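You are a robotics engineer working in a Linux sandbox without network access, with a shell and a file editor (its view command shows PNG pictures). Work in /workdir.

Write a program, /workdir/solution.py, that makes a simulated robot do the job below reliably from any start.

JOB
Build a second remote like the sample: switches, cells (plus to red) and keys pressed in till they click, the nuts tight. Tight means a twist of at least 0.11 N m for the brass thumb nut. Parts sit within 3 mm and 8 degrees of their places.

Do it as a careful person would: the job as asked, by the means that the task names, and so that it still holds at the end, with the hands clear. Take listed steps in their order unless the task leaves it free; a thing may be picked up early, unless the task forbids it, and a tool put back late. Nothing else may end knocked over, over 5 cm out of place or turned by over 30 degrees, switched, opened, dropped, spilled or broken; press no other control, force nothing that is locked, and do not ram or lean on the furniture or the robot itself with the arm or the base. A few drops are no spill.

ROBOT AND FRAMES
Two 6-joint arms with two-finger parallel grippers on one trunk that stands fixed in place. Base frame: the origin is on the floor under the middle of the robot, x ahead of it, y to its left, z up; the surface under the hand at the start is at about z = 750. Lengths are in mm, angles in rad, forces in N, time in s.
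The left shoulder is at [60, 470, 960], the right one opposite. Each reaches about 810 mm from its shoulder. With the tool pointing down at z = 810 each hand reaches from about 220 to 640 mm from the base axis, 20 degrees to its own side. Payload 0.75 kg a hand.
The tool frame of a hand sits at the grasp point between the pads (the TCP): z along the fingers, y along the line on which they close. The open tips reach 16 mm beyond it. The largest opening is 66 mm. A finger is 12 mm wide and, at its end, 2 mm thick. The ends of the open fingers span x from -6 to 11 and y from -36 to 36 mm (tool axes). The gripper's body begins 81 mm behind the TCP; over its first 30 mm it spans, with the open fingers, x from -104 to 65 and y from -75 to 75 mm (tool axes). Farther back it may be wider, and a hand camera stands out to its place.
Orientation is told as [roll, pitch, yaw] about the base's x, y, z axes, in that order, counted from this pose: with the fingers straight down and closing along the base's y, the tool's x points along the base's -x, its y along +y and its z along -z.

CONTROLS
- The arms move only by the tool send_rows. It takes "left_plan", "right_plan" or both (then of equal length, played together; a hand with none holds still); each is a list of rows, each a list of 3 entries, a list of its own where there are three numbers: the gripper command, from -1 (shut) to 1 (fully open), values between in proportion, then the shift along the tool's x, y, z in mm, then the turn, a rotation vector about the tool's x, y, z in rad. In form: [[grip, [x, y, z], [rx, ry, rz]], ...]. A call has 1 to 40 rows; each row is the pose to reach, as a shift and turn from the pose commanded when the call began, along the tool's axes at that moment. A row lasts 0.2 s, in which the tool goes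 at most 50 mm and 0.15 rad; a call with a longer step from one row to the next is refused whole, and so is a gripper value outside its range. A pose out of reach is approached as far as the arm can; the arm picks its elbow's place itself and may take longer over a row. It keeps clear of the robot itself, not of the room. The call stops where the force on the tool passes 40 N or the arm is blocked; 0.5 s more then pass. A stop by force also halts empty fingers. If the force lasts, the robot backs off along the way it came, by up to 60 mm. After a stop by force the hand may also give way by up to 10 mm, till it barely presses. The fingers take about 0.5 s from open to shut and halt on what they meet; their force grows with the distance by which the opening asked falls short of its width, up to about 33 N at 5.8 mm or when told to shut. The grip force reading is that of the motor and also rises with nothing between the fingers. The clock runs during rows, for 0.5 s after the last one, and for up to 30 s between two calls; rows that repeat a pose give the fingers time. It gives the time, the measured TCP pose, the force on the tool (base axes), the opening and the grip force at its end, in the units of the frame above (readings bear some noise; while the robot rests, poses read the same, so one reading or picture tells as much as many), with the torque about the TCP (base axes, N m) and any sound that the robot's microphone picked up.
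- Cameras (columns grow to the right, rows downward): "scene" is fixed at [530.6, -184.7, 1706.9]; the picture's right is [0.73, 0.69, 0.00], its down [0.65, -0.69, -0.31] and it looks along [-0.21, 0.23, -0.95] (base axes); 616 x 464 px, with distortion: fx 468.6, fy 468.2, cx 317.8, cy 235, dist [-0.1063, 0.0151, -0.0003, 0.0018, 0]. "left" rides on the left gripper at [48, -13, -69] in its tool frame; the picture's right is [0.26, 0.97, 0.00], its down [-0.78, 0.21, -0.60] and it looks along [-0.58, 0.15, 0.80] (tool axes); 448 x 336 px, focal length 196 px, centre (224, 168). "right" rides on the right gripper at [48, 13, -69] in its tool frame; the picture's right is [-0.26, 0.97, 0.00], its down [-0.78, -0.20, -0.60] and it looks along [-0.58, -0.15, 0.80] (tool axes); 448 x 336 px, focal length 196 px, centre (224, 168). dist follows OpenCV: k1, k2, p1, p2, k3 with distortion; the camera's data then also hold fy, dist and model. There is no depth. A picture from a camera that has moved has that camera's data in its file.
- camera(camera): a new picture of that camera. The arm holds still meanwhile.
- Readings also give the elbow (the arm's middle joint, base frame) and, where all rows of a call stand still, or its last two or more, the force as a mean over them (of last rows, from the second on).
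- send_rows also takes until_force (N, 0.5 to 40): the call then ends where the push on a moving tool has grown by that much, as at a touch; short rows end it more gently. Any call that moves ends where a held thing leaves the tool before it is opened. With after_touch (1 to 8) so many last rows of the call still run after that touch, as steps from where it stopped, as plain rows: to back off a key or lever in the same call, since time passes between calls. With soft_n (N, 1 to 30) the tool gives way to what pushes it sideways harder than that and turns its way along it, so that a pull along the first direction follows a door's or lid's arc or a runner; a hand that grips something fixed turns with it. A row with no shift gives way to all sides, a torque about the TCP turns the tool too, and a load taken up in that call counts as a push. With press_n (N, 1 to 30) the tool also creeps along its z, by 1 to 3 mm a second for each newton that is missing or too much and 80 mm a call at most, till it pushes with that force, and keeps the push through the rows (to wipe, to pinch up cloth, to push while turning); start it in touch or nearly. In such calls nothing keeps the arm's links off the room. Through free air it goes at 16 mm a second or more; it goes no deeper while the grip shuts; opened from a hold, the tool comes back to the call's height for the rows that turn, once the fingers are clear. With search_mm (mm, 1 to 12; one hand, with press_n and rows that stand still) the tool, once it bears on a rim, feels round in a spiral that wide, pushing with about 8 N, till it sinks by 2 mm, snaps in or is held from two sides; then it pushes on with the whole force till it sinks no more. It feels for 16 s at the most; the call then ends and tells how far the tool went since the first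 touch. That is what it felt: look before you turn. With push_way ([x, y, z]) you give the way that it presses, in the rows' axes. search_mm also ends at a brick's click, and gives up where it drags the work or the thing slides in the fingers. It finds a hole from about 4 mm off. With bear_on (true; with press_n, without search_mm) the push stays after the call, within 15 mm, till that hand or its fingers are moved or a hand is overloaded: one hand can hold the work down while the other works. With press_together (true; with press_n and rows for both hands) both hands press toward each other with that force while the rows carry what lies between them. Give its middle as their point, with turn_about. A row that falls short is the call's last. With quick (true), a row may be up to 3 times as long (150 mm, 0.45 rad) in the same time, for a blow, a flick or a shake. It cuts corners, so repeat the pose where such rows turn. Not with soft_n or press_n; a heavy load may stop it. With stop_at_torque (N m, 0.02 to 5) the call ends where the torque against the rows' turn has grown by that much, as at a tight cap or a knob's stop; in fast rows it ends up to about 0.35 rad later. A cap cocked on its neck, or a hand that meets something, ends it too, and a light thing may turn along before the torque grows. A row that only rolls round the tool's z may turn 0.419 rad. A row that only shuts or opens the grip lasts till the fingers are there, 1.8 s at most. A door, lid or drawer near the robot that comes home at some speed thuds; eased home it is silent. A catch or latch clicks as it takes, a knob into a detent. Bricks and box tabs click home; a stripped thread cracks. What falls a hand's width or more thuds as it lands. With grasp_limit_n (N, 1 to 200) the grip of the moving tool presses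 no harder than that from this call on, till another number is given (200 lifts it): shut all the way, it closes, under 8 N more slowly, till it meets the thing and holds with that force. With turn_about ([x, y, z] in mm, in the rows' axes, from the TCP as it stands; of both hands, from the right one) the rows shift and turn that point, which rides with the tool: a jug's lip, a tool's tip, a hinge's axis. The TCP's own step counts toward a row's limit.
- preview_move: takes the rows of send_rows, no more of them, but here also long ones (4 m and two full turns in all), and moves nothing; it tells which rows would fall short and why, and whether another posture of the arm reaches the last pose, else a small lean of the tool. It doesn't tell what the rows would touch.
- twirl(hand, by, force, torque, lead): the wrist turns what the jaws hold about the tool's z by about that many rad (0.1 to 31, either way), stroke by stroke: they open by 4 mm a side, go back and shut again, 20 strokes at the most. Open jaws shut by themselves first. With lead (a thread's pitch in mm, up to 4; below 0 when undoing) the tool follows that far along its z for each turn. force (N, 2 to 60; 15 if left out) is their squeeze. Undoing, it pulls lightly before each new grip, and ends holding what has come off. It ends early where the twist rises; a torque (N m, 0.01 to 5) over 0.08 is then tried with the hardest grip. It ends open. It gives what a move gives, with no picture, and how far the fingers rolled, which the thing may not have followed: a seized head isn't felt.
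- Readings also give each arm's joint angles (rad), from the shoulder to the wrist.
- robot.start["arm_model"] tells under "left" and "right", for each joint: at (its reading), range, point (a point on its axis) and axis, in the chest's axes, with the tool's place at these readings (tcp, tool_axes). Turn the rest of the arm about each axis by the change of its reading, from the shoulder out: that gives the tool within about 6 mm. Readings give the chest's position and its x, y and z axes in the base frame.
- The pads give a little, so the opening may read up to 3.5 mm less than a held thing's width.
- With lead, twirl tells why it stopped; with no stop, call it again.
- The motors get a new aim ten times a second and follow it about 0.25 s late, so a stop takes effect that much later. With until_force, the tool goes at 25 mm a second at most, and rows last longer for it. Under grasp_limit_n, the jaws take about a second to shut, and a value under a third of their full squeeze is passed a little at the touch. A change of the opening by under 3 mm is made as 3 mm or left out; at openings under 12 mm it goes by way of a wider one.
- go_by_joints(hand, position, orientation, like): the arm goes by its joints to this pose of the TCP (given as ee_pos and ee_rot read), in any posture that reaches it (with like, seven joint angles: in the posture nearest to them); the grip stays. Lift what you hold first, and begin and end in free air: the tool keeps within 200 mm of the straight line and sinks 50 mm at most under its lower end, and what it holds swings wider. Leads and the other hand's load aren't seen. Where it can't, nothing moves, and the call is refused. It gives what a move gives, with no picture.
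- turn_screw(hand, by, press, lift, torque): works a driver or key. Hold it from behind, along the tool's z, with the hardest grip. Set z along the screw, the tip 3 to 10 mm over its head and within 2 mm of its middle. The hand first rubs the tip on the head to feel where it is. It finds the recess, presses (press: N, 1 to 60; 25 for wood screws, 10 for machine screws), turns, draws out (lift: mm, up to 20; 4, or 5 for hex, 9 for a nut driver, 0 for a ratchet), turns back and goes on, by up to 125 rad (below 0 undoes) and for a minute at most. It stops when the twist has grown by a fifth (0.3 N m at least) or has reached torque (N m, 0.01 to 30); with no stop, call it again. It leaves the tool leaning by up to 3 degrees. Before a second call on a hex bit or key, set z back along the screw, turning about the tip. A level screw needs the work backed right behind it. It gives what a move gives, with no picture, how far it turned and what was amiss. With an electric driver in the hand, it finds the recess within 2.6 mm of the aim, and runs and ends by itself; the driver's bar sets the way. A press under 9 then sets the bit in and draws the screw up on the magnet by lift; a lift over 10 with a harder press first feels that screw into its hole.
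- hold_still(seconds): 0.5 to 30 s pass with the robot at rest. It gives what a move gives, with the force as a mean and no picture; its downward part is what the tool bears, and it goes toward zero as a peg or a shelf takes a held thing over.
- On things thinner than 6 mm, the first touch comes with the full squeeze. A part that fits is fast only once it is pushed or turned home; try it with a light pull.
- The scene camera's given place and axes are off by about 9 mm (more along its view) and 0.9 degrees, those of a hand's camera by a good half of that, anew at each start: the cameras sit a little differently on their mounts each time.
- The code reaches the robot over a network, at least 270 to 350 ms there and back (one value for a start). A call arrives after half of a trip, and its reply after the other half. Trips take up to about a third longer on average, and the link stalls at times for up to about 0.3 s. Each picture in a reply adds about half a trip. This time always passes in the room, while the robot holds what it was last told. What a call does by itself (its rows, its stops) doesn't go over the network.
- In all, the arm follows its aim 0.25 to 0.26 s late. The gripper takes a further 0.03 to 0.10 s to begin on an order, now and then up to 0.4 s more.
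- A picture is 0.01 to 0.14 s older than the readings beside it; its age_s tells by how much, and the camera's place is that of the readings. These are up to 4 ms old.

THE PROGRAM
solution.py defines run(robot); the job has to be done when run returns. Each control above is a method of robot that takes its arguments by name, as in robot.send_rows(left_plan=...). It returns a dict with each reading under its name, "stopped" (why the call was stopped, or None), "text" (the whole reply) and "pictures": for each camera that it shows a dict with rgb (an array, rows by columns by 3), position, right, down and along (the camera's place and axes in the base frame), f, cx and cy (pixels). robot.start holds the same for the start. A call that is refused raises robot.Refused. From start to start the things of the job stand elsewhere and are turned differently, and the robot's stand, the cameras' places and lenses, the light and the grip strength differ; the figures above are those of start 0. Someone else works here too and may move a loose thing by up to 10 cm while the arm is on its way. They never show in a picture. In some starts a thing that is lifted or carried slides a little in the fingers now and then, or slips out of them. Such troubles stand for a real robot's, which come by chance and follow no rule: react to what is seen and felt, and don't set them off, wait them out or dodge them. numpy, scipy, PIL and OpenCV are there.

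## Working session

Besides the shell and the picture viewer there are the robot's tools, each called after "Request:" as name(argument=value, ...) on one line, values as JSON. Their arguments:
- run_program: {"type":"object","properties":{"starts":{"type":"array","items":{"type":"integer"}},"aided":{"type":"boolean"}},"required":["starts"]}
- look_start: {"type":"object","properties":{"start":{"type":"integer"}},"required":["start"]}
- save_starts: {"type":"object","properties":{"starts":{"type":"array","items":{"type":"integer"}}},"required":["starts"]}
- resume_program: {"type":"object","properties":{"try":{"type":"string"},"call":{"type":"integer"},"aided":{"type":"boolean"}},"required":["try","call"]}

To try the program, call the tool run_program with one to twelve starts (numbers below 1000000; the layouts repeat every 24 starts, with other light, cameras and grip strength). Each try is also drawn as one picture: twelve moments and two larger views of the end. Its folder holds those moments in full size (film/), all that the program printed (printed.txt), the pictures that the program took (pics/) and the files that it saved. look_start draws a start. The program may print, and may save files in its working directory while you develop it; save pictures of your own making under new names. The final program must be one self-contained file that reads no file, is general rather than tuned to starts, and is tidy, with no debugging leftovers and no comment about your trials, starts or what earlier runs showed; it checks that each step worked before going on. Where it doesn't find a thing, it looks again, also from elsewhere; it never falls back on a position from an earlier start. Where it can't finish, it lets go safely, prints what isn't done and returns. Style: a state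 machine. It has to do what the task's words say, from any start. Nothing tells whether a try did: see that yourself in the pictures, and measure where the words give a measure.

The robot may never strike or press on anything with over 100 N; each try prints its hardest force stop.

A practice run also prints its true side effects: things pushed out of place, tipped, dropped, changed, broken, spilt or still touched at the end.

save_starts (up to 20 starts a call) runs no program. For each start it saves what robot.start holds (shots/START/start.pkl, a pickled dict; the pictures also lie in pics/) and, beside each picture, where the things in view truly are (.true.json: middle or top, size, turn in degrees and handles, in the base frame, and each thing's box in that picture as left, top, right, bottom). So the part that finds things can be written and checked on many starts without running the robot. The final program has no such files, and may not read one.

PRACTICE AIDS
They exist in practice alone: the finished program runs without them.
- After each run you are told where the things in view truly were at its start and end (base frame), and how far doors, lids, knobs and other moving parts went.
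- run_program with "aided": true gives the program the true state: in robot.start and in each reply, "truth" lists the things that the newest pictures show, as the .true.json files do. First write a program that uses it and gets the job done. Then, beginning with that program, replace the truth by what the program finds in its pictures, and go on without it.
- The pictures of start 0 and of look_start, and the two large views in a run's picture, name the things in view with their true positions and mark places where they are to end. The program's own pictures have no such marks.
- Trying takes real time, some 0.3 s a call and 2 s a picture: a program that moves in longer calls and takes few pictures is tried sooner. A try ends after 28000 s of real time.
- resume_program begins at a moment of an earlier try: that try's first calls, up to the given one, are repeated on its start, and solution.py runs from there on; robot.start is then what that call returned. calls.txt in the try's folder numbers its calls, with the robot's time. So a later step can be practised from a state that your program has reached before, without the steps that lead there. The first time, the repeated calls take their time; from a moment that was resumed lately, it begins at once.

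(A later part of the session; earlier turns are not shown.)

View /workdir/tmp/a.png

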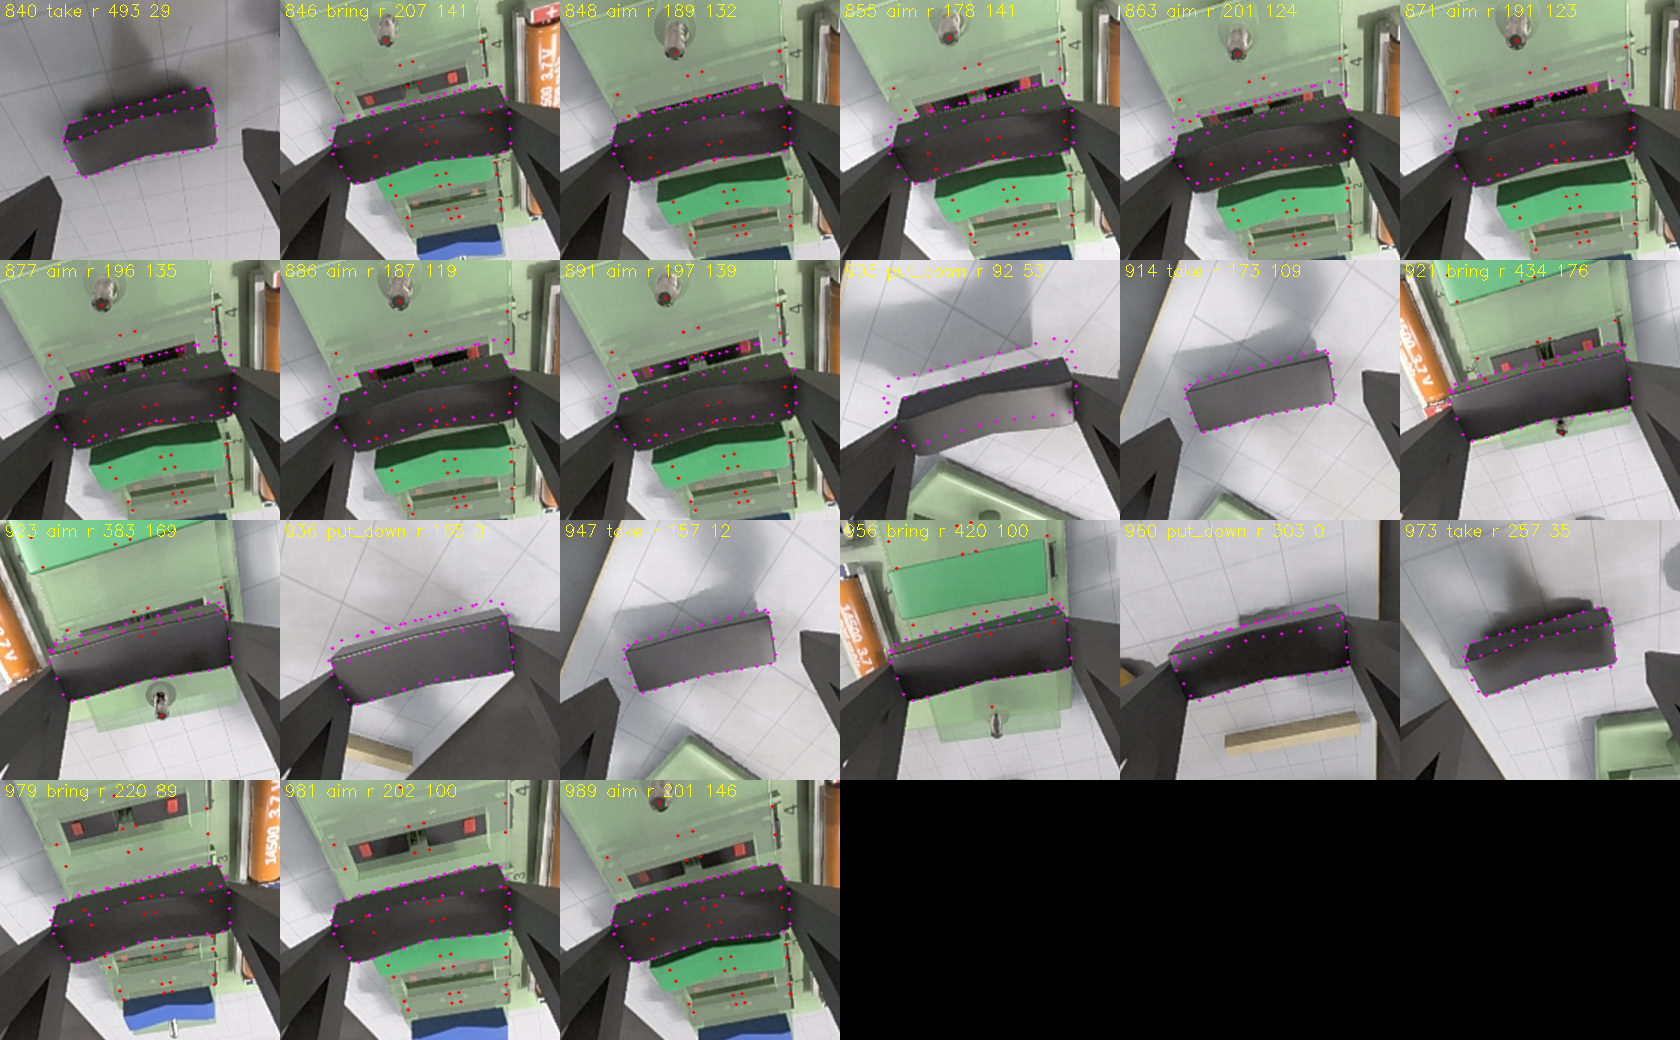

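```bash
cd /workdir && wc -l src/*.py && cat src/80_job.py
```

```text
    92 src/10_base.py
   256 src/20_arm.py
   207 src/30_view.py
   215 src/40_board.py
   326 src/50_parts.py
   240 src/60_hand.py
   154 src/70_plan.py
   299 src/75_bench.py
   660 src/80_job.py
     4 src/90_run.py
  2453 total


# ---------------------------------------------------------------------------- the job

class Fit:
    """How parts of one shape go into the case; the heights count from their seats."""

    def __init__(self, entry, inside, release=0., tilt=0.):
        self.entry = entry                      # where the part first meets the case
        self.inside = inside                    # below which it has surely found its way in
        self.release = release                  # how far the fingers take it without force
        self.tilt = tilt                        # by how much its +x end is raised on the way in


FITS = {SWITCH: Fit(5.9, 3.2), CELL: Fit(16., 8.3, 4., .12), PLATE: Fit(16., 3.), KEY: Fit(4.8, 2.4),
        NUT: Fit(11., 7.5, 4.)}
# A cell's way into its holder: the shift toward its plus end, the height, and by how much that end is raised.
CELL_PATH = [(3, 17, .15), (3, 12, .15), (-4, 12, .118), (-8, 7.5, .1), (-8.5, 5, .075)]
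KINDS = ([(SWITCH, "black")] * 8 + [(CELL, "orange")] * 2 + [(PLATE, "pale green")]
         + [(KEY, colour) for colour in KEY_COLOURS] + [(NUT, "brass")] * 2)
PITCH = .8                                      # of the studs' thread
STROKE = 2.8                                    # how far the wrist turns to either side
TIGHT = .15                                     # the twist to be felt on a nut after the turn has ended, in N m


def tilted(pose, tilt):
    """The pose with its +x end raised."""
    return stepped(pose, np.r_[0, 0, 0, tilt * np.cross(pose[:3, 0], Z)])


class Job:
    """A state machine: each state is a method that returns the next state, or None at the end."""
    MOST_SETBACKS, MOST_STEPS = 40, 1500

    def __init__(self, robot):
        self.robot, self.bench = robot, Bench()
        self.chance = np.random.default_rng(0)
        self.hands, self.hand = [Hand(robot, name) for name in ("left", "right")], None
        self.scene = robot.start["pictures"]["scene"]
        self.todo = None                        # the seats yet to be filled, in order: (shape, colour, seat)
        self.spots = None                       # what the next survey has to show, if not the whole bench
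        self.part = self.plan = self.seat = None
        self.held = self.origin = None          # the part's pose in the hand, and the one that it was taken from
        self.released = False                   # whether the part has been let go in its seat, and awaits its check
        self.strokes = 0                        # begun on the nut that is on its stud
        self.twists = []                        # that the tight nuts have held
        self.home = self.stand = None           # the case's pose as others left it, and for the work on the nuts
        self.views = []
        self.failed, self.setbacks = None, 0

    def run(self):
        state, steps = self.set_up, 0
        while state:
            state, steps = self.step(self.give_up if steps == self.MOST_STEPS else state), steps + 1

    def step(self, state):
        try:
            return state()
        except (Setback, self.robot.Refused, ValueError, cv2.error) as trouble:     # the last two: a fit broke down
            print(f"Setback in {state.__name__}: {trouble}")
            self.failed, self.setbacks = state.__name__, self.setbacks + 1
            if state in (self.give_up, self.finish):
                return self.report
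            return self.recover if self.setbacks < self.MOST_SETBACKS else self.give_up

    # ------------------------------------------------------------------------ shared steps

    def use(self, hand):
        """Makes this the hand at work, with the other one out of its way."""
        if self.hand not in (None, hand):
            self.hand.park(self.bench.relief())
        self.hand = hand
        return hand

    def look(self):
        view = self.hand.look(self.bench.case)
        if self.bench.case.lost:
            raise Setback("the case is not where it was")
        return view

    def look_at_part(self, distance):
        """Adds a view of the part from another side."""
        part, relief = self.part, self.bench.relief()
        tool = self.hand.vantage(part.place, relief, self.views, distance, part.pose[:3, 0] * (part.shape is CELL))
        self.hand.travel(tool, relief, WIDEST)
        self.views.append(self.look())

    def match_part(self, span, margin=0.):
        """Moves the part to the pose near by that the views show best, if that is better by a margin."""
        part, views = self.part, self.views[::-1]
        if part.doubt:
            shapes = {shape for shape, colour, _ in self.todo if colour == part.colour}
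            found, score = self.bench.identify(shapes, part.colour, views, part.place)
        else:
            found, score = self.bench.match(part.shape, part.colour, views, part.place, span)
        if score <= part.likeness(views) + margin or self.bench.knows(found, part):
            return False
        part.shape = found.shape
        part.pose = levelled(found.pose, part.pose[:3, 0]) if part.shape is CELL else found.pose
        return True

    def wanted(self):
        """The shape and the colour of each part that is yet to be fitted."""
        return KINDS if self.todo is None else [(shape, colour) for shape, colour, _ in self.todo]

    def open_seats(self):
        return [seat for shape, colour, seat in self.todo if (shape, colour) == (self.part.shape, self.part.colour)]

    def make_plan(self):
        part, fit = self.part, FITS[self.part.shape]
        seats = np.array([tilted(self.bench.case.pose @ seat, fit.tilt) for seat in self.open_seats()])
        seats = shifted(seats, fit.release * Z)
        self.plan = plan_move(part.shape, part.pose, seats, self.hands, self.bench.relief(part))

    def is_due(self, part):
        return part.shape is self.todo[0][0]

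    def best_placed(self, place):
        return min(self.hands, key=lambda hand: hand.stretch(place))

    def survey_round(self, place):
        self.spots = spots_round(place)
        return self.survey

    def hold(self, held):
        """Notes how the part lies in the fingers; None if they are empty."""
        self.held, self.hand.load = held, np.zeros((0, 3))
        if held is not None:
            self.hand.load = carry(held, np.vstack([self.part.shape.corners, self.part.shape.points]))

    def has_slipped(self):
        return self.held is not None and self.hand.opening < self.plan.width - 4

    def regard(self, doubt):
        """Looks how the part lies in the fingers now."""
        part, view = self.part, self.look()
        if self.has_slipped():
            raise Setback(f"the {part.shape.name} has slipped out")
        self.hold(fit_held(part.shape, part.layer, view, self.hand.tool, self.held, doubt))
        part.pose = self.hand.tool @ self.held

    def close_fingers(self, tool, up, width):
        """Comes down round a thing and grips it."""
        hand = self.hand
        hand.move(shifted(tool, 7 * up), 7)
        hand.settle(shifted(tool, 7 * up), (.8, .8, 2))
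        hand.move(tool, 3)
        hand.settle(tool, (1, 1, 1))
        if hand.miss(tool)[:2].max() > 2.5 or hand.tool[2, 3] > tool[2, 3] + 3:
            raise Setback("the fingers do not get down round the part")
        opening = hand.grip
        hand.set_grip(0, 3)
        if not width - 4 < hand.opening < width + 2:
            hand.set_grip(opening, 2)
            raise Setback("the fingers missed the part")

    def let_go(self, play, rise=24):
        """Opens the fingers till they hold nothing, and takes them straight up."""
        hand = self.hand
        hand.relax()
        hand.set_grip(min(self.plan.width + play, WIDEST), 2)
        if hand.squeeze > 3:
            hand.set_grip(min(hand.opening + 4, WIDEST), 2)
        self.hold(None)
        hand.move(shifted(hand.tool, rise * Z), 5)

    def find_free_spot(self):
        """Plans to put the part in the fingers on a free spot, or else on the one that it came from."""
        opening = min(self.plan.width + self.plan.play, WIDEST)
        goal = plan_rest(self.part.shape, self.held, self.hand, opening, self.bench.relief(self.part))
        self.plan.goal, self.plan.seat = self.origin if goal is None else goal, None

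    def carry_to_spot(self):
        self.hand.travel(shifted(self.plan.goal @ inverse(self.held), 15 * Z), self.bench.relief(self.part))

    def lay_on_spot(self):
        part, hand, goal = self.part, self.hand, self.plan.goal @ inverse(self.held)
        hand.move(shifted(goal, 4 * Z), 6)
< truncated lines 220-379 >
...tances ** 2).argmin()]
            self.make_plan()
            case.pose = pose
            if self.plan:
                self.drag_case(stand)
                return self.choose
        part = self.part
        self.bench.lose(part)
        raise Setback(f"no hand can take and fit the {part.colour} {part.shape.name}")

    # ------------------------------------------------------------------------ the states: moving a part

    def take(self):
        """Grips the part as planned, after a last look at it, and lifts it."""
        part, plan = self.part, self.plan
        hand, opening = self.use(plan.hand), min(plan.width + plan.play, WIDEST)
        tool = part.pose @ plan.grip
        up = unit(Z - tool[2, 1] * tool[:3, 1])
        hand.travel(shifted(tool, 20 * up), self.bench.relief(), opening)
        self.views.append(view := self.look())
        part.pose = polish(part.shape, part.layer, self.views + [view], part.pose, spread(.7, .02))
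        if part.likeness([view]) < .3 - .1 * part.setbacks:
            raise Setback(f"the {part.shape.name} is no longer under the fingers")
        if part.likeness(self.views) < .95 and self.match_part(6, .06):
            self.make_plan()
            return self.take if self.plan else self.choose
        hand.heard = ""
        self.close_fingers(part.pose @ plan.grip, up, plan.width)
        self.origin = part.pose
        self.hold(squeezed(inverse(hand.tool) @ part.pose, inverse(plan.grip)))
        if hand.clicked:                        # it lay in a seat, and the fingers have pushed it home
            case = self.bench.case.pose
            self.seat = min(self.open_seats(), key=lambda seat: np.linalg.norm((case @ seat)[:3, 3] - part.place))
            return self.release
        hand.move(shifted(hand.tool, 22 * up), 6)
        if plan.seat is None:
            return self.put_down
        if not self.is_due(part) or part.shape is CELL and part.polarity < .9:
            return self.set_aside
        seat = self.open_seats()[plan.seat]
        self.seat = seat @ nearest_like(part.shape, inverse(self.bench.case.pose @ seat) @ plan.goal)
        if part.shape is PLATE:                 # its edges show best here, over the white board
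            self.regard(.7)
        return self.bring

    def set_aside(self):
        """Gives up this way to the seat."""
        self.find_free_spot()
        return self.put_down

    def put_down(self):
        """Puts the part down, to take it anew."""
        self.carry_to_spot()
        self.regard(.7)
        self.lay_on_spot()
        return self.inspect

    def bring(self):
        """Brings the part over its seat, high enough to be clear of the case wherever that stands."""
        part, hand = self.part, self.hand
        if part.shape is NUT:                   # with the camera toward the case
            seats = self.seat @ GRIPS[NUT].likes
            tools = self.bench.case.pose @ seats @ inverse(self.held)
            outward = unit(tools[:, :3, 3] - self.bench.case.pose[:3, 3])
            self.seat = seats[(hand.strain(tools) - (tools[:, :3, 0] * outward).sum(1)).argmin()]
        bottom = carry(self.seat, part.shape.corners)[:, 2].min()
        hand.travel(self.over_seat(STUD_TOP + 9 - bottom), self.bench.relief(part))
        self.regard(.25 if part.shape is PLATE else .7)
        return self.aim

    # ------------------------------------------------------------------------ the states: fitting a part

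    def aim(self):
        """Holds the part just over its seat, by what the camera shows of both."""
        part, hand, fit = self.part, self.hand, FITS[self.part.shape]
        seated = self.over_seat(fit.release)
        room = self.bench.relief(part).room(seated, self.plan.width + 2, 0)
        if not hand.reaches(seated) or room < -2 or -seated[2, 2] < STEEPEST_FIT - .05:
            raise Setback(f"the {part.shape.name} has slid too far in the fingers")
        hand.move(self.over_seat(fit.entry + 3.5), 6)
        self.regard(.25 if part.shape is PLATE else .5)
        if part.shape is CELL:
            return self.tilt_in
        hand.settle(self.over_seat(fit.entry + 2.5), (.4, .4, 1.5))
        return self.insert

    def tilt_in(self):
        """Sets the cell's minus end in first, and holds it against its wall while the plus end sinks."""
        hand, seat = self.hand, self.bench.case.pose @ self.seat
        above, against, *onward = (shifted(tilted(seat, tilt), shift * seat[:3, 0] + height * Z) @ inverse(self.held)
                                   for shift, height, tilt in CELL_PATH)
        hand.move(above)
        hand.settle(above, (.7, 1, 1.5))
        hand.move(against, 2)
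        hand.settle(against, (.7, 1, .7))
        hand.lower(*onward, pace=1.2)
        if self.height() > FITS[CELL].inside:
            hand.lower(shifted(hand.tool, (5 - self.height()) * Z))
        self.follow_part()
        if self.height() > FITS[CELL].inside:
            raise Setback("the cell does not go in")
        return self.release

    def insert(self):
        """Lowers the part, and lifts it again if it stands on the rim."""
        part, hand, fit = self.part, self.hand, FITS[self.part.shape]
        hand.lower(self.over_seat(fit.entry - 4.3))
        if self.height() < fit.entry - 2.2 and not hand.clicked:
            hand.lower(shifted(hand.tool, (fit.release - self.height() - .5) * Z))
        self.bench.case.unsettle(1.5)
        if hand.clicked or self.height() < fit.inside:
            return self.press if part.shape in (SWITCH, KEY) else self.release
        hand.relax()
        if hand.clicked:
            return self.release
        part.misses += 1
        hand.move(shifted(hand.tool, (fit.entry + 4 - self.height()) * Z), 3)
        if part.misses % 7 == 0:
            raise Setback(f"the {part.shape.name} does not go in")
        return self.aim

    def press(self):
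        """Presses the part home in the fingers."""
        self.press_till_click((8, 13, 18, 22))
        return self.release

    def release(self):
        """Lets go of the part in its seat."""
        part, hand = self.part, self.hand
        part.pose = hand.tool @ self.held
        self.let_go(TIGHT_PLAY)
        if part.shape is NUT:
            self.strokes = 1
            return self.grip_nut
        self.released = True
        return self.confirm

    def confirm(self):
        """The plate is checked by sight, every other part by its click."""
        if self.part.shape is PLATE:
            return self.check_plate
        return self.record if self.hand.clicked else self.poke

    def poke(self):
        """Presses the part home with the finger tips; one that stays too high is taken anew."""
        hand, part = self.hand, self.part
        self.look()
        seat = self.bench.case.pose @ self.seat
        top = seat[2, 3] + (6 if part.shape is KEY else part.shape.corners[:, 2].max())
        turns, leans = box((-np.pi / 2, np.pi / 2), np.arange(-.4, .41, .1), [0]).T[:2]
        axes = tool_axes(np.arctan2(seat[1, 0], seat[0, 0]) + turns, leans)
        tools = frame(np.r_[seat[:2, 3], top] - axes @ TIP, axes)
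        tool = tools[(.3 * hand.effort(tools) + hand.strain(tools) + 3 * np.abs(leans)).argmin()]
        hand.travel(shifted(tool, 14 * Z), self.bench.relief(), 13)
        self.look()
        hand.move(shifted(tool, 6 * Z), 4)
        hand.settle(shifted(tool, 6 * Z), (.7, .7, 2))
        hand.lower(tool)
        self.press_till_click((8, 14, 20))
        if hand.tool[2, 3] < tool[2, 3] + 4:
            self.press_till_click((25, 29))
        hand.relax()
        hand.move(shifted(hand.tool, 24 * Z), 5)
        if not hand.clicked:
            raise Setback(f"the {part.shape.name} does not click in")
        return self.record

    def check_plate(self):
        """Looks how the plate lies on its posts, since the keys have to follow its slots."""
        part, case, self.views = self.part, self.bench.case, []
        part.pose, case.solids = case.pose @ self.seat, [CASE_BASE, carry(self.seat, PLATE.corners)]
        for _ in range(2):
            self.look_at_part(140)
        part.pose = case.pose @ self.seat
        if part.likeness(self.views) < .25:
            case.solids = [CASE_BASE]
            raise Setback("the plate does not lie on its posts")
        for view in self.views:
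            view.free &= plain_background(view, case.pose)
        seat = inverse(case.pose) @ polish(PLATE, part.layer, self.views, part.pose, level_doubt(.8, .01))
        self.todo = [(shape, colour, seat @ inverse(self.seat) @ goal if shape is KEY else goal)
                     for shape, colour, goal in self.todo]
        self.seat, case.solids = seat, [CASE_BASE, carry(seat, PLATE.corners)]
        return self.record

    def turn_nut(self):
        """Turns the nut by one stroke of the wrist, in small steps once it is near the plate."""
        hand = self.hand
        free = (self.height() - 1.6) * 2 * np.pi / PITCH
        self.bear_on_nut(6)
        twists = [0]
        while (left := STROKE + hand.side * hand.joints[5]) > .05:
            turn = min(left, np.clip(free, .11, 1.2))
            hand.roll(turn, .145)
            free -= turn
            twists.append(hand.twist)
            if max(twists[-1] - .04, np.mean(twists[-2:])) > .11:
                return self.tighten
        return self.swing_back

    def tighten(self):
        """Bears down on the nut, so that the case holds against the twist, and feels whether it is tight."""
        self.bear_on_nut(10)
        twists = []
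        while len(twists) < 3 or len(twists) < 10 and np.mean(twists[-3:]) < TIGHT + .04:
            self.hand.roll(.03, .145)
            twists.append(self.hand.twist)
        twist = max(np.mean(twists[-3:]), np.mean(twists[-5:]))
        if twist < TIGHT:
            return self.turn_nut
        self.twists.append(twist)
        self.follow_part()
        self.bench.case.swing(self.part.place, -.05)
        self.let_go(TIGHT_PLAY)
        return self.record

    def swing_back(self):
        """Lets go of the nut and turns the wrist back over it."""
        self.follow_part()
        self.let_go(TIGHT_PLAY, 8)
        self.hand.roll(self.hand.side * self.hand.joints[5] - STROKE, .4)
        self.strokes += 1
        return self.grip_nut if self.strokes < 20 else self.give_up

    def grip_nut(self):
        """Takes the nut on its stud with the tool along the stud and the wrist turned back."""
        part, place = self.part, (self.bench.case.pose @ self.seat)[:3, 3]
        hand = self.use(self.best_placed(place))
        if hand.elbow_bend(place + 30 * Z) < .5:
            return self.draw_case_near
        above = hand.upright(place + 32 * Z, STROKE)
        if (np.abs(step_between(hand.tool, above)) > [6, 6, 15, .2, .2, .2]).any():
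            hand.travel(above, self.bench.relief(), self.plan.width + TIGHT_PLAY)
        view = self.look()
        guess = frame(np.r_[(self.bench.case.pose @ self.seat)[:2, 3], part.place[2]])
        part.pose = polish(NUT, part.layer, [view], guess, spread([.4, .4, 2], .003), (4, 3, 2))
        self.close_fingers(hand.upright(part.place + 18 * Z, STROKE), Z, self.plan.width)
        self.hold(inverse(hand.tool) @ part.pose)
        return self.turn_nut

    def draw_case_near(self):
        """Draws the case to where a hand can point straight down at each stud."""
        stands, distances = self.bench.stands()
        lack = np.maximum(.68 - self.elbow_bends(stands).max(0).min(-1), 0)
        self.stand = stands[(1000 * lack + distances).argmin()]
        self.drag_case(self.stand)
        return self.grip_nut if self.strokes else self.choose

    def check_case(self):
        """Looks at the finished remote, and draws it back to its place if it is off that."""
        case, relief = self.bench.case, self.bench.relief()
        self.hand.travel(self.hand.vantage(case.pose[:3, 3], relief, distance=170), relief, WIDEST)
        self.look()
        off = step_between(case.pose, self.home)
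        if np.linalg.norm(off[:2]) > 25 or abs(off[5]) > .25:
            self.drag_case(self.home)
        return self.finish

    def record(self):
        """Notes that the part is in its seat."""
        self.part.seat, self.released, self.strokes, self.bench.leniency = self.seat, False, 0, 0.
        self.todo = [(shape, colour, seat) for shape, colour, seat in self.todo
                     if shape is not self.part.shape or np.linalg.norm(seat[:3, 3] - self.seat[:3, 3]) > 8]
        return self.choose

    # ------------------------------------------------------------------------ the states: trouble and the end

    def recover(self):
        """Takes the hand up after a setback, and picks the way to go on."""
        hand, part = self.hand, self.part
        if self.failed == "set_up" or self.todo is None:
            return self.set_up if self.failed == "set_up" else self.survey
        if part:
            part.setbacks += 1
        slipped = self.has_slipped()
        if self.failed in ("insert", "press") and self.held is not None and not slipped:
            if self.height() < FITS[part.shape].inside:
                return self.release
        if hand.grip == 0 and (slipped or self.strokes or self.held is None):
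            hand.relax()
            hand.set_grip(min(hand.opening + TIGHT_PLAY, WIDEST), 2)
            self.hold(None)
        if hand.tool[2, 3] < 80:
            hand.relax()
            hand.move(shifted(hand.tool, 22 * Z), 5)
        if self.bench.case.lost or not part or self.failed == "survey":
            return self.survey
        if self.strokes:
            return self.grip_nut
        if slipped:
            part.pose = hand.tool
            self.bench.lose(part)
            return self.survey_round(part.place)
        if self.held is not None:
            return self.set_aside
        if self.released:
            self.released = False
            return self.record if hand.clicked else self.inspect
        return self.survey_round(part.place)

    def give_up(self):
        """Puts down what the hand holds."""
        if self.held is not None:
            if not self.strokes and not self.has_slipped():
                self.find_free_spot()
                self.carry_to_spot()
                self.lay_on_spot()
            else:
                self.let_go(TIGHT_PLAY)
        return self.finish

    def finish(self):
        """Takes the hand clear of the work."""
        if self.hand and self.hand.calibration:
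            self.hand.park(self.bench.relief())
        return self.report

    def report(self):
        left = Counter(f"{colour} {shape.name}" for shape, colour in self.wanted())
        if left:
            print("Not fitted: " + ", ".join(f"{count} x {name}" for name, count in left.items()))
        else:
            print("The remote is built; its nuts held " + " and ".join(f"{twist:.2f} N m" for twist in self.twists))
```

```bash
cd /workdir && sed -n 170,345p src/80_job.py
```

```text
        goal = plan_rest(self.part.shape, self.held, self.hand, opening, self.bench.relief(self.part))
        self.plan.goal, self.plan.seat = self.origin if goal is None else goal, None

    def carry_to_spot(self):
        self.hand.travel(shifted(self.plan.goal @ inverse(self.held), 15 * Z), self.bench.relief(self.part))

    def lay_on_spot(self):
        part, hand, goal = self.part, self.hand, self.plan.goal @ inverse(self.held)
        hand.move(shifted(goal, 4 * Z), 6)
        hand.lower(shifted(goal, -.3 * Z))
        part.pose = laid_flat(part.shape, hand.tool @ self.held)
        self.let_go(self.plan.play)

    def over_seat(self, height):
        """The tool pose that holds the part this high over its seat; after each miss it aims a little elsewhere."""
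        count = self.part.misses % 10
        aside = .5 * np.sqrt(count) * np.array([np.cos(2.4 * count), np.sin(2.4 * count),
                                                .7 * np.sin(4.1 * count) / self.part.shape.radius])
        seat = tilted(level_stepped(self.bench.case.pose @ self.seat, aside), FITS[self.part.shape].tilt)
        return shifted(seat @ inverse(self.held), height * Z)

    def height(self):
        """How high the part in the fingers is over its seat."""
        return (self.hand.tool @ self.held)[2, 3] - self.seat[2, 3]

    def press_till_click(self, forces):
        hand = self.hand
        for force in forces:
            if not hand.clicked and hand.force[2] < 31:
                hand.press(force)
        self.bench.case.unsettle(2)

    def bear_on_nut(self, force):
        """Presses on the nut in the fingers, and holds the case in its place by it."""
        aside = self.stand @ self.seat - self.hand.tool @ self.held
        self.hand.press(force, np.clip(aside[:2, 3], -3, 3))

    def follow_part(self):
        """Notes where the fingers have taken the part, and the case with it."""
        case = self.bench.case
        self.part.pose = self.hand.tool @ self.held
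        case.pose = shifted(case.pose, (self.part.pose - case.pose @ self.seat)[:3, 3] * [1, 1, 0])
        case.unsettle(2)

    def elbow_bends(self, cases):
        """For each hand, pose of the case and nut yet to be turned: the elbow's angle over that nut."""
        places = carry(cases, [seat[:3, 3] + 30 * Z for shape, _, seat in self.todo if shape is NUT])
        return np.array([hand.elbow_bend(places) for hand in self.hands])

    def drag_case(self, goal):
        """Takes the case by its plate, or else by a post, and draws it over the board to a pose."""
        case, relief = self.bench.case, self.bench.relief()
        plates = np.array([part.seat for part in self.bench.parts if part.shape is PLATE and part.seat is not None])
        handles = (GRIPS[PLATE], plates) if len(plates) else (POST_GRIPS, POSTS)
        hand, grip, width = plan_drag(*handles, case.pose, goal, self.hands, relief)
        opening = min(width + handles[0].play, WIDEST)
        self.use(hand).travel(shifted(case.pose @ grip, 28 * Z), relief, opening)
        self.look()
        self.close_fingers(case.pose @ grip, Z, width)
        grip = inverse(case.pose) @ hand.tool
        hand.lower(shifted(hand.tool, Z), shifted(goal @ grip, Z), goal @ grip, pace=3)
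        hand.relax()
        moved = step_between(case.pose, hand.tool @ inverse(grip))
        case.pose = level_stepped(case.pose, moved[[0, 1, 5]])
        case.unsettle(3)
        hand.set_grip(opening, 2)
        hand.move(shifted(hand.tool, 30 * Z), 5)
        self.look()

    # ------------------------------------------------------------------------ the states: finding things

    def set_up(self):
        """Finds the board, and where each hand and its camera truly are."""
        if self.failed:
            for hand in self.hands:
                hand.follow(np.linspace(hand.joints, hand.PARKED, 25))
            self.hand, self.scene = None, self.robot.camera(camera="scene")["pictures"]["scene"]
        board = locate_board(self.scene)
        for hand in self.hands:
            self.use(hand).calibrate(board, self.bench.relief())
        if np.linalg.norm(np.subtract(*(hand.calibration.board[:2, 3] for hand in self.hands))) > 55:
            raise Setback("the hands do not agree on where the board is")
        return self.survey

    def survey(self):
        """Takes pictures of the spots in question and finds the things in them."""
        spots = np.vstack([BENCH_SPOTS, *map(spots_round, self.bench.haunts)]) if self.spots is None else self.spots
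        self.spots, views = None, []
        relief, worker = self.bench.relief(), self.hand
        plans = survey_plan(self.hands, spots, 3, 185, self.chance)
        for hand in sorted(self.hands, key=lambda hand: hand is not worker):
            tools = list(plans[hand])
            while tools:
                tool = tools.pop(hand.effort(np.array(tools)).argmin())
                self.use(hand).travel(tool, relief, None if len(hand.load) else WIDEST)
                views.append(hand.look())
        at_work = self.part if self.held is not None or self.released or self.strokes else None
        before = self.bench.case
        self.bench.take_stock(views, self.wanted(), at_work)
        if self.todo is None:
            kinds = KINDS[:11] + [(KEY, colour) for colour in self.bench.order] + KINDS[15:]
            seats = SWITCH_SEATS + CELL_SEATS + [PLATE_SEAT] + KEY_SEATS + NUT_SEATS
            self.todo = [(*kind, seat) for kind, seat in zip(kinds, seats)]
        if self.home is None or not self.strokes and np.linalg.norm((self.bench.case.pose - before.pose)[:, 3]) > 30:
            self.home = self.bench.case.pose
        if not at_work:
            return self.choose
        if self.strokes:
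            return self.grip_nut
        self.use(self.plan.hand)
        return self.confirm if self.released else self.set_aside if self.plan.seat is None else self.bring

    def choose(self):
        """Picks the next part: switches, cells, the plate, keys, nuts; but first what might fall or is in doubt."""
        case = self.bench.case.pose
        if not self.todo:
            return self.check_case
        if self.todo[0][0] is NUT:
            self.stand = case
            if self.elbow_bends(case).max(0).min() < .58:
                return self.draw_case_near
        loose = [part for part in self.bench.parts if part.seat is None and (part.shape, part.colour) in self.wanted()
                 and (self.is_due(part) or part.at_brink or part.doubt)]
        loose.sort(key=lambda part: (part.setbacks // 2, not part.at_brink, part.doubt or 1, part.setbacks,
                                     np.linalg.norm(part.place - case[:3, 3])))
        for self.part in loose:
            if self.part.doubt:
                self.use(self.best_placed(self.part.place))
                return self.inspect
            self.make_plan()
            if self.plan:
                self.use(self.plan.hand)
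                return self.inspect
        self.part = next(filter(self.is_due, loose), None)
        if self.part:
            return self.make_room
        self.bench.leniency = min(self.bench.leniency + .04, .16)
        raise Setback(f"no {self.todo[0][0].name} is in sight")

    def inspect(self):
        """Looks at the part from near by, and from more sides while it is not plain just how it lies."""
        part, self.views = self.part, []
        self.look_at_part(max(125, 2 * part.shape.radius))
        least = (.5 if part.colour == "black" else .6) - self.bench.leniency
        for distance, enough in ((125, .95), (100, .88), (100, least)):
            self.look_at_part(max(distance, 2 * part.shape.radius))
            for span in (6, 16):
                self.match_part(span)
                if part.likeness(self.views) > .95:
                    break
            if part.likeness(self.views) > enough:
                if part.doubt:
                    part.doubt = 0.
                    return self.choose
                if part.shape is CELL:
                    part.orient(self.views)
                self.make_plan()
                return self.take if self.plan and (self.is_due(part) or part.at_brink) else self.choose
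        self.bench.lose(part)
        if part.doubt:
            return self.choose
        raise Setback(f"the {part.colour} {part.shape.name} is not where it was")

    def make_room(self):
        """Draws the case toward a hand, if that opens a way to fit the part."""
        case, (stands, distances) = self.bench.case, self.bench.stands()
        pose, seat = case.pose, self.open_seats()[0][:3, 3]
        for hand, caution in itertools.product(self.hands, (.012, .002)):
            case.pose = stand = stands[(hand.stretch(carry(stands, [seat])[:, 0]) + caution * distances ** 2).argmin()]
            self.make_plan()
            case.pose = pose
            if self.plan:
                self.drag_case(stand)
                return self.choose
        part = self.part
        self.bench.lose(part)
```

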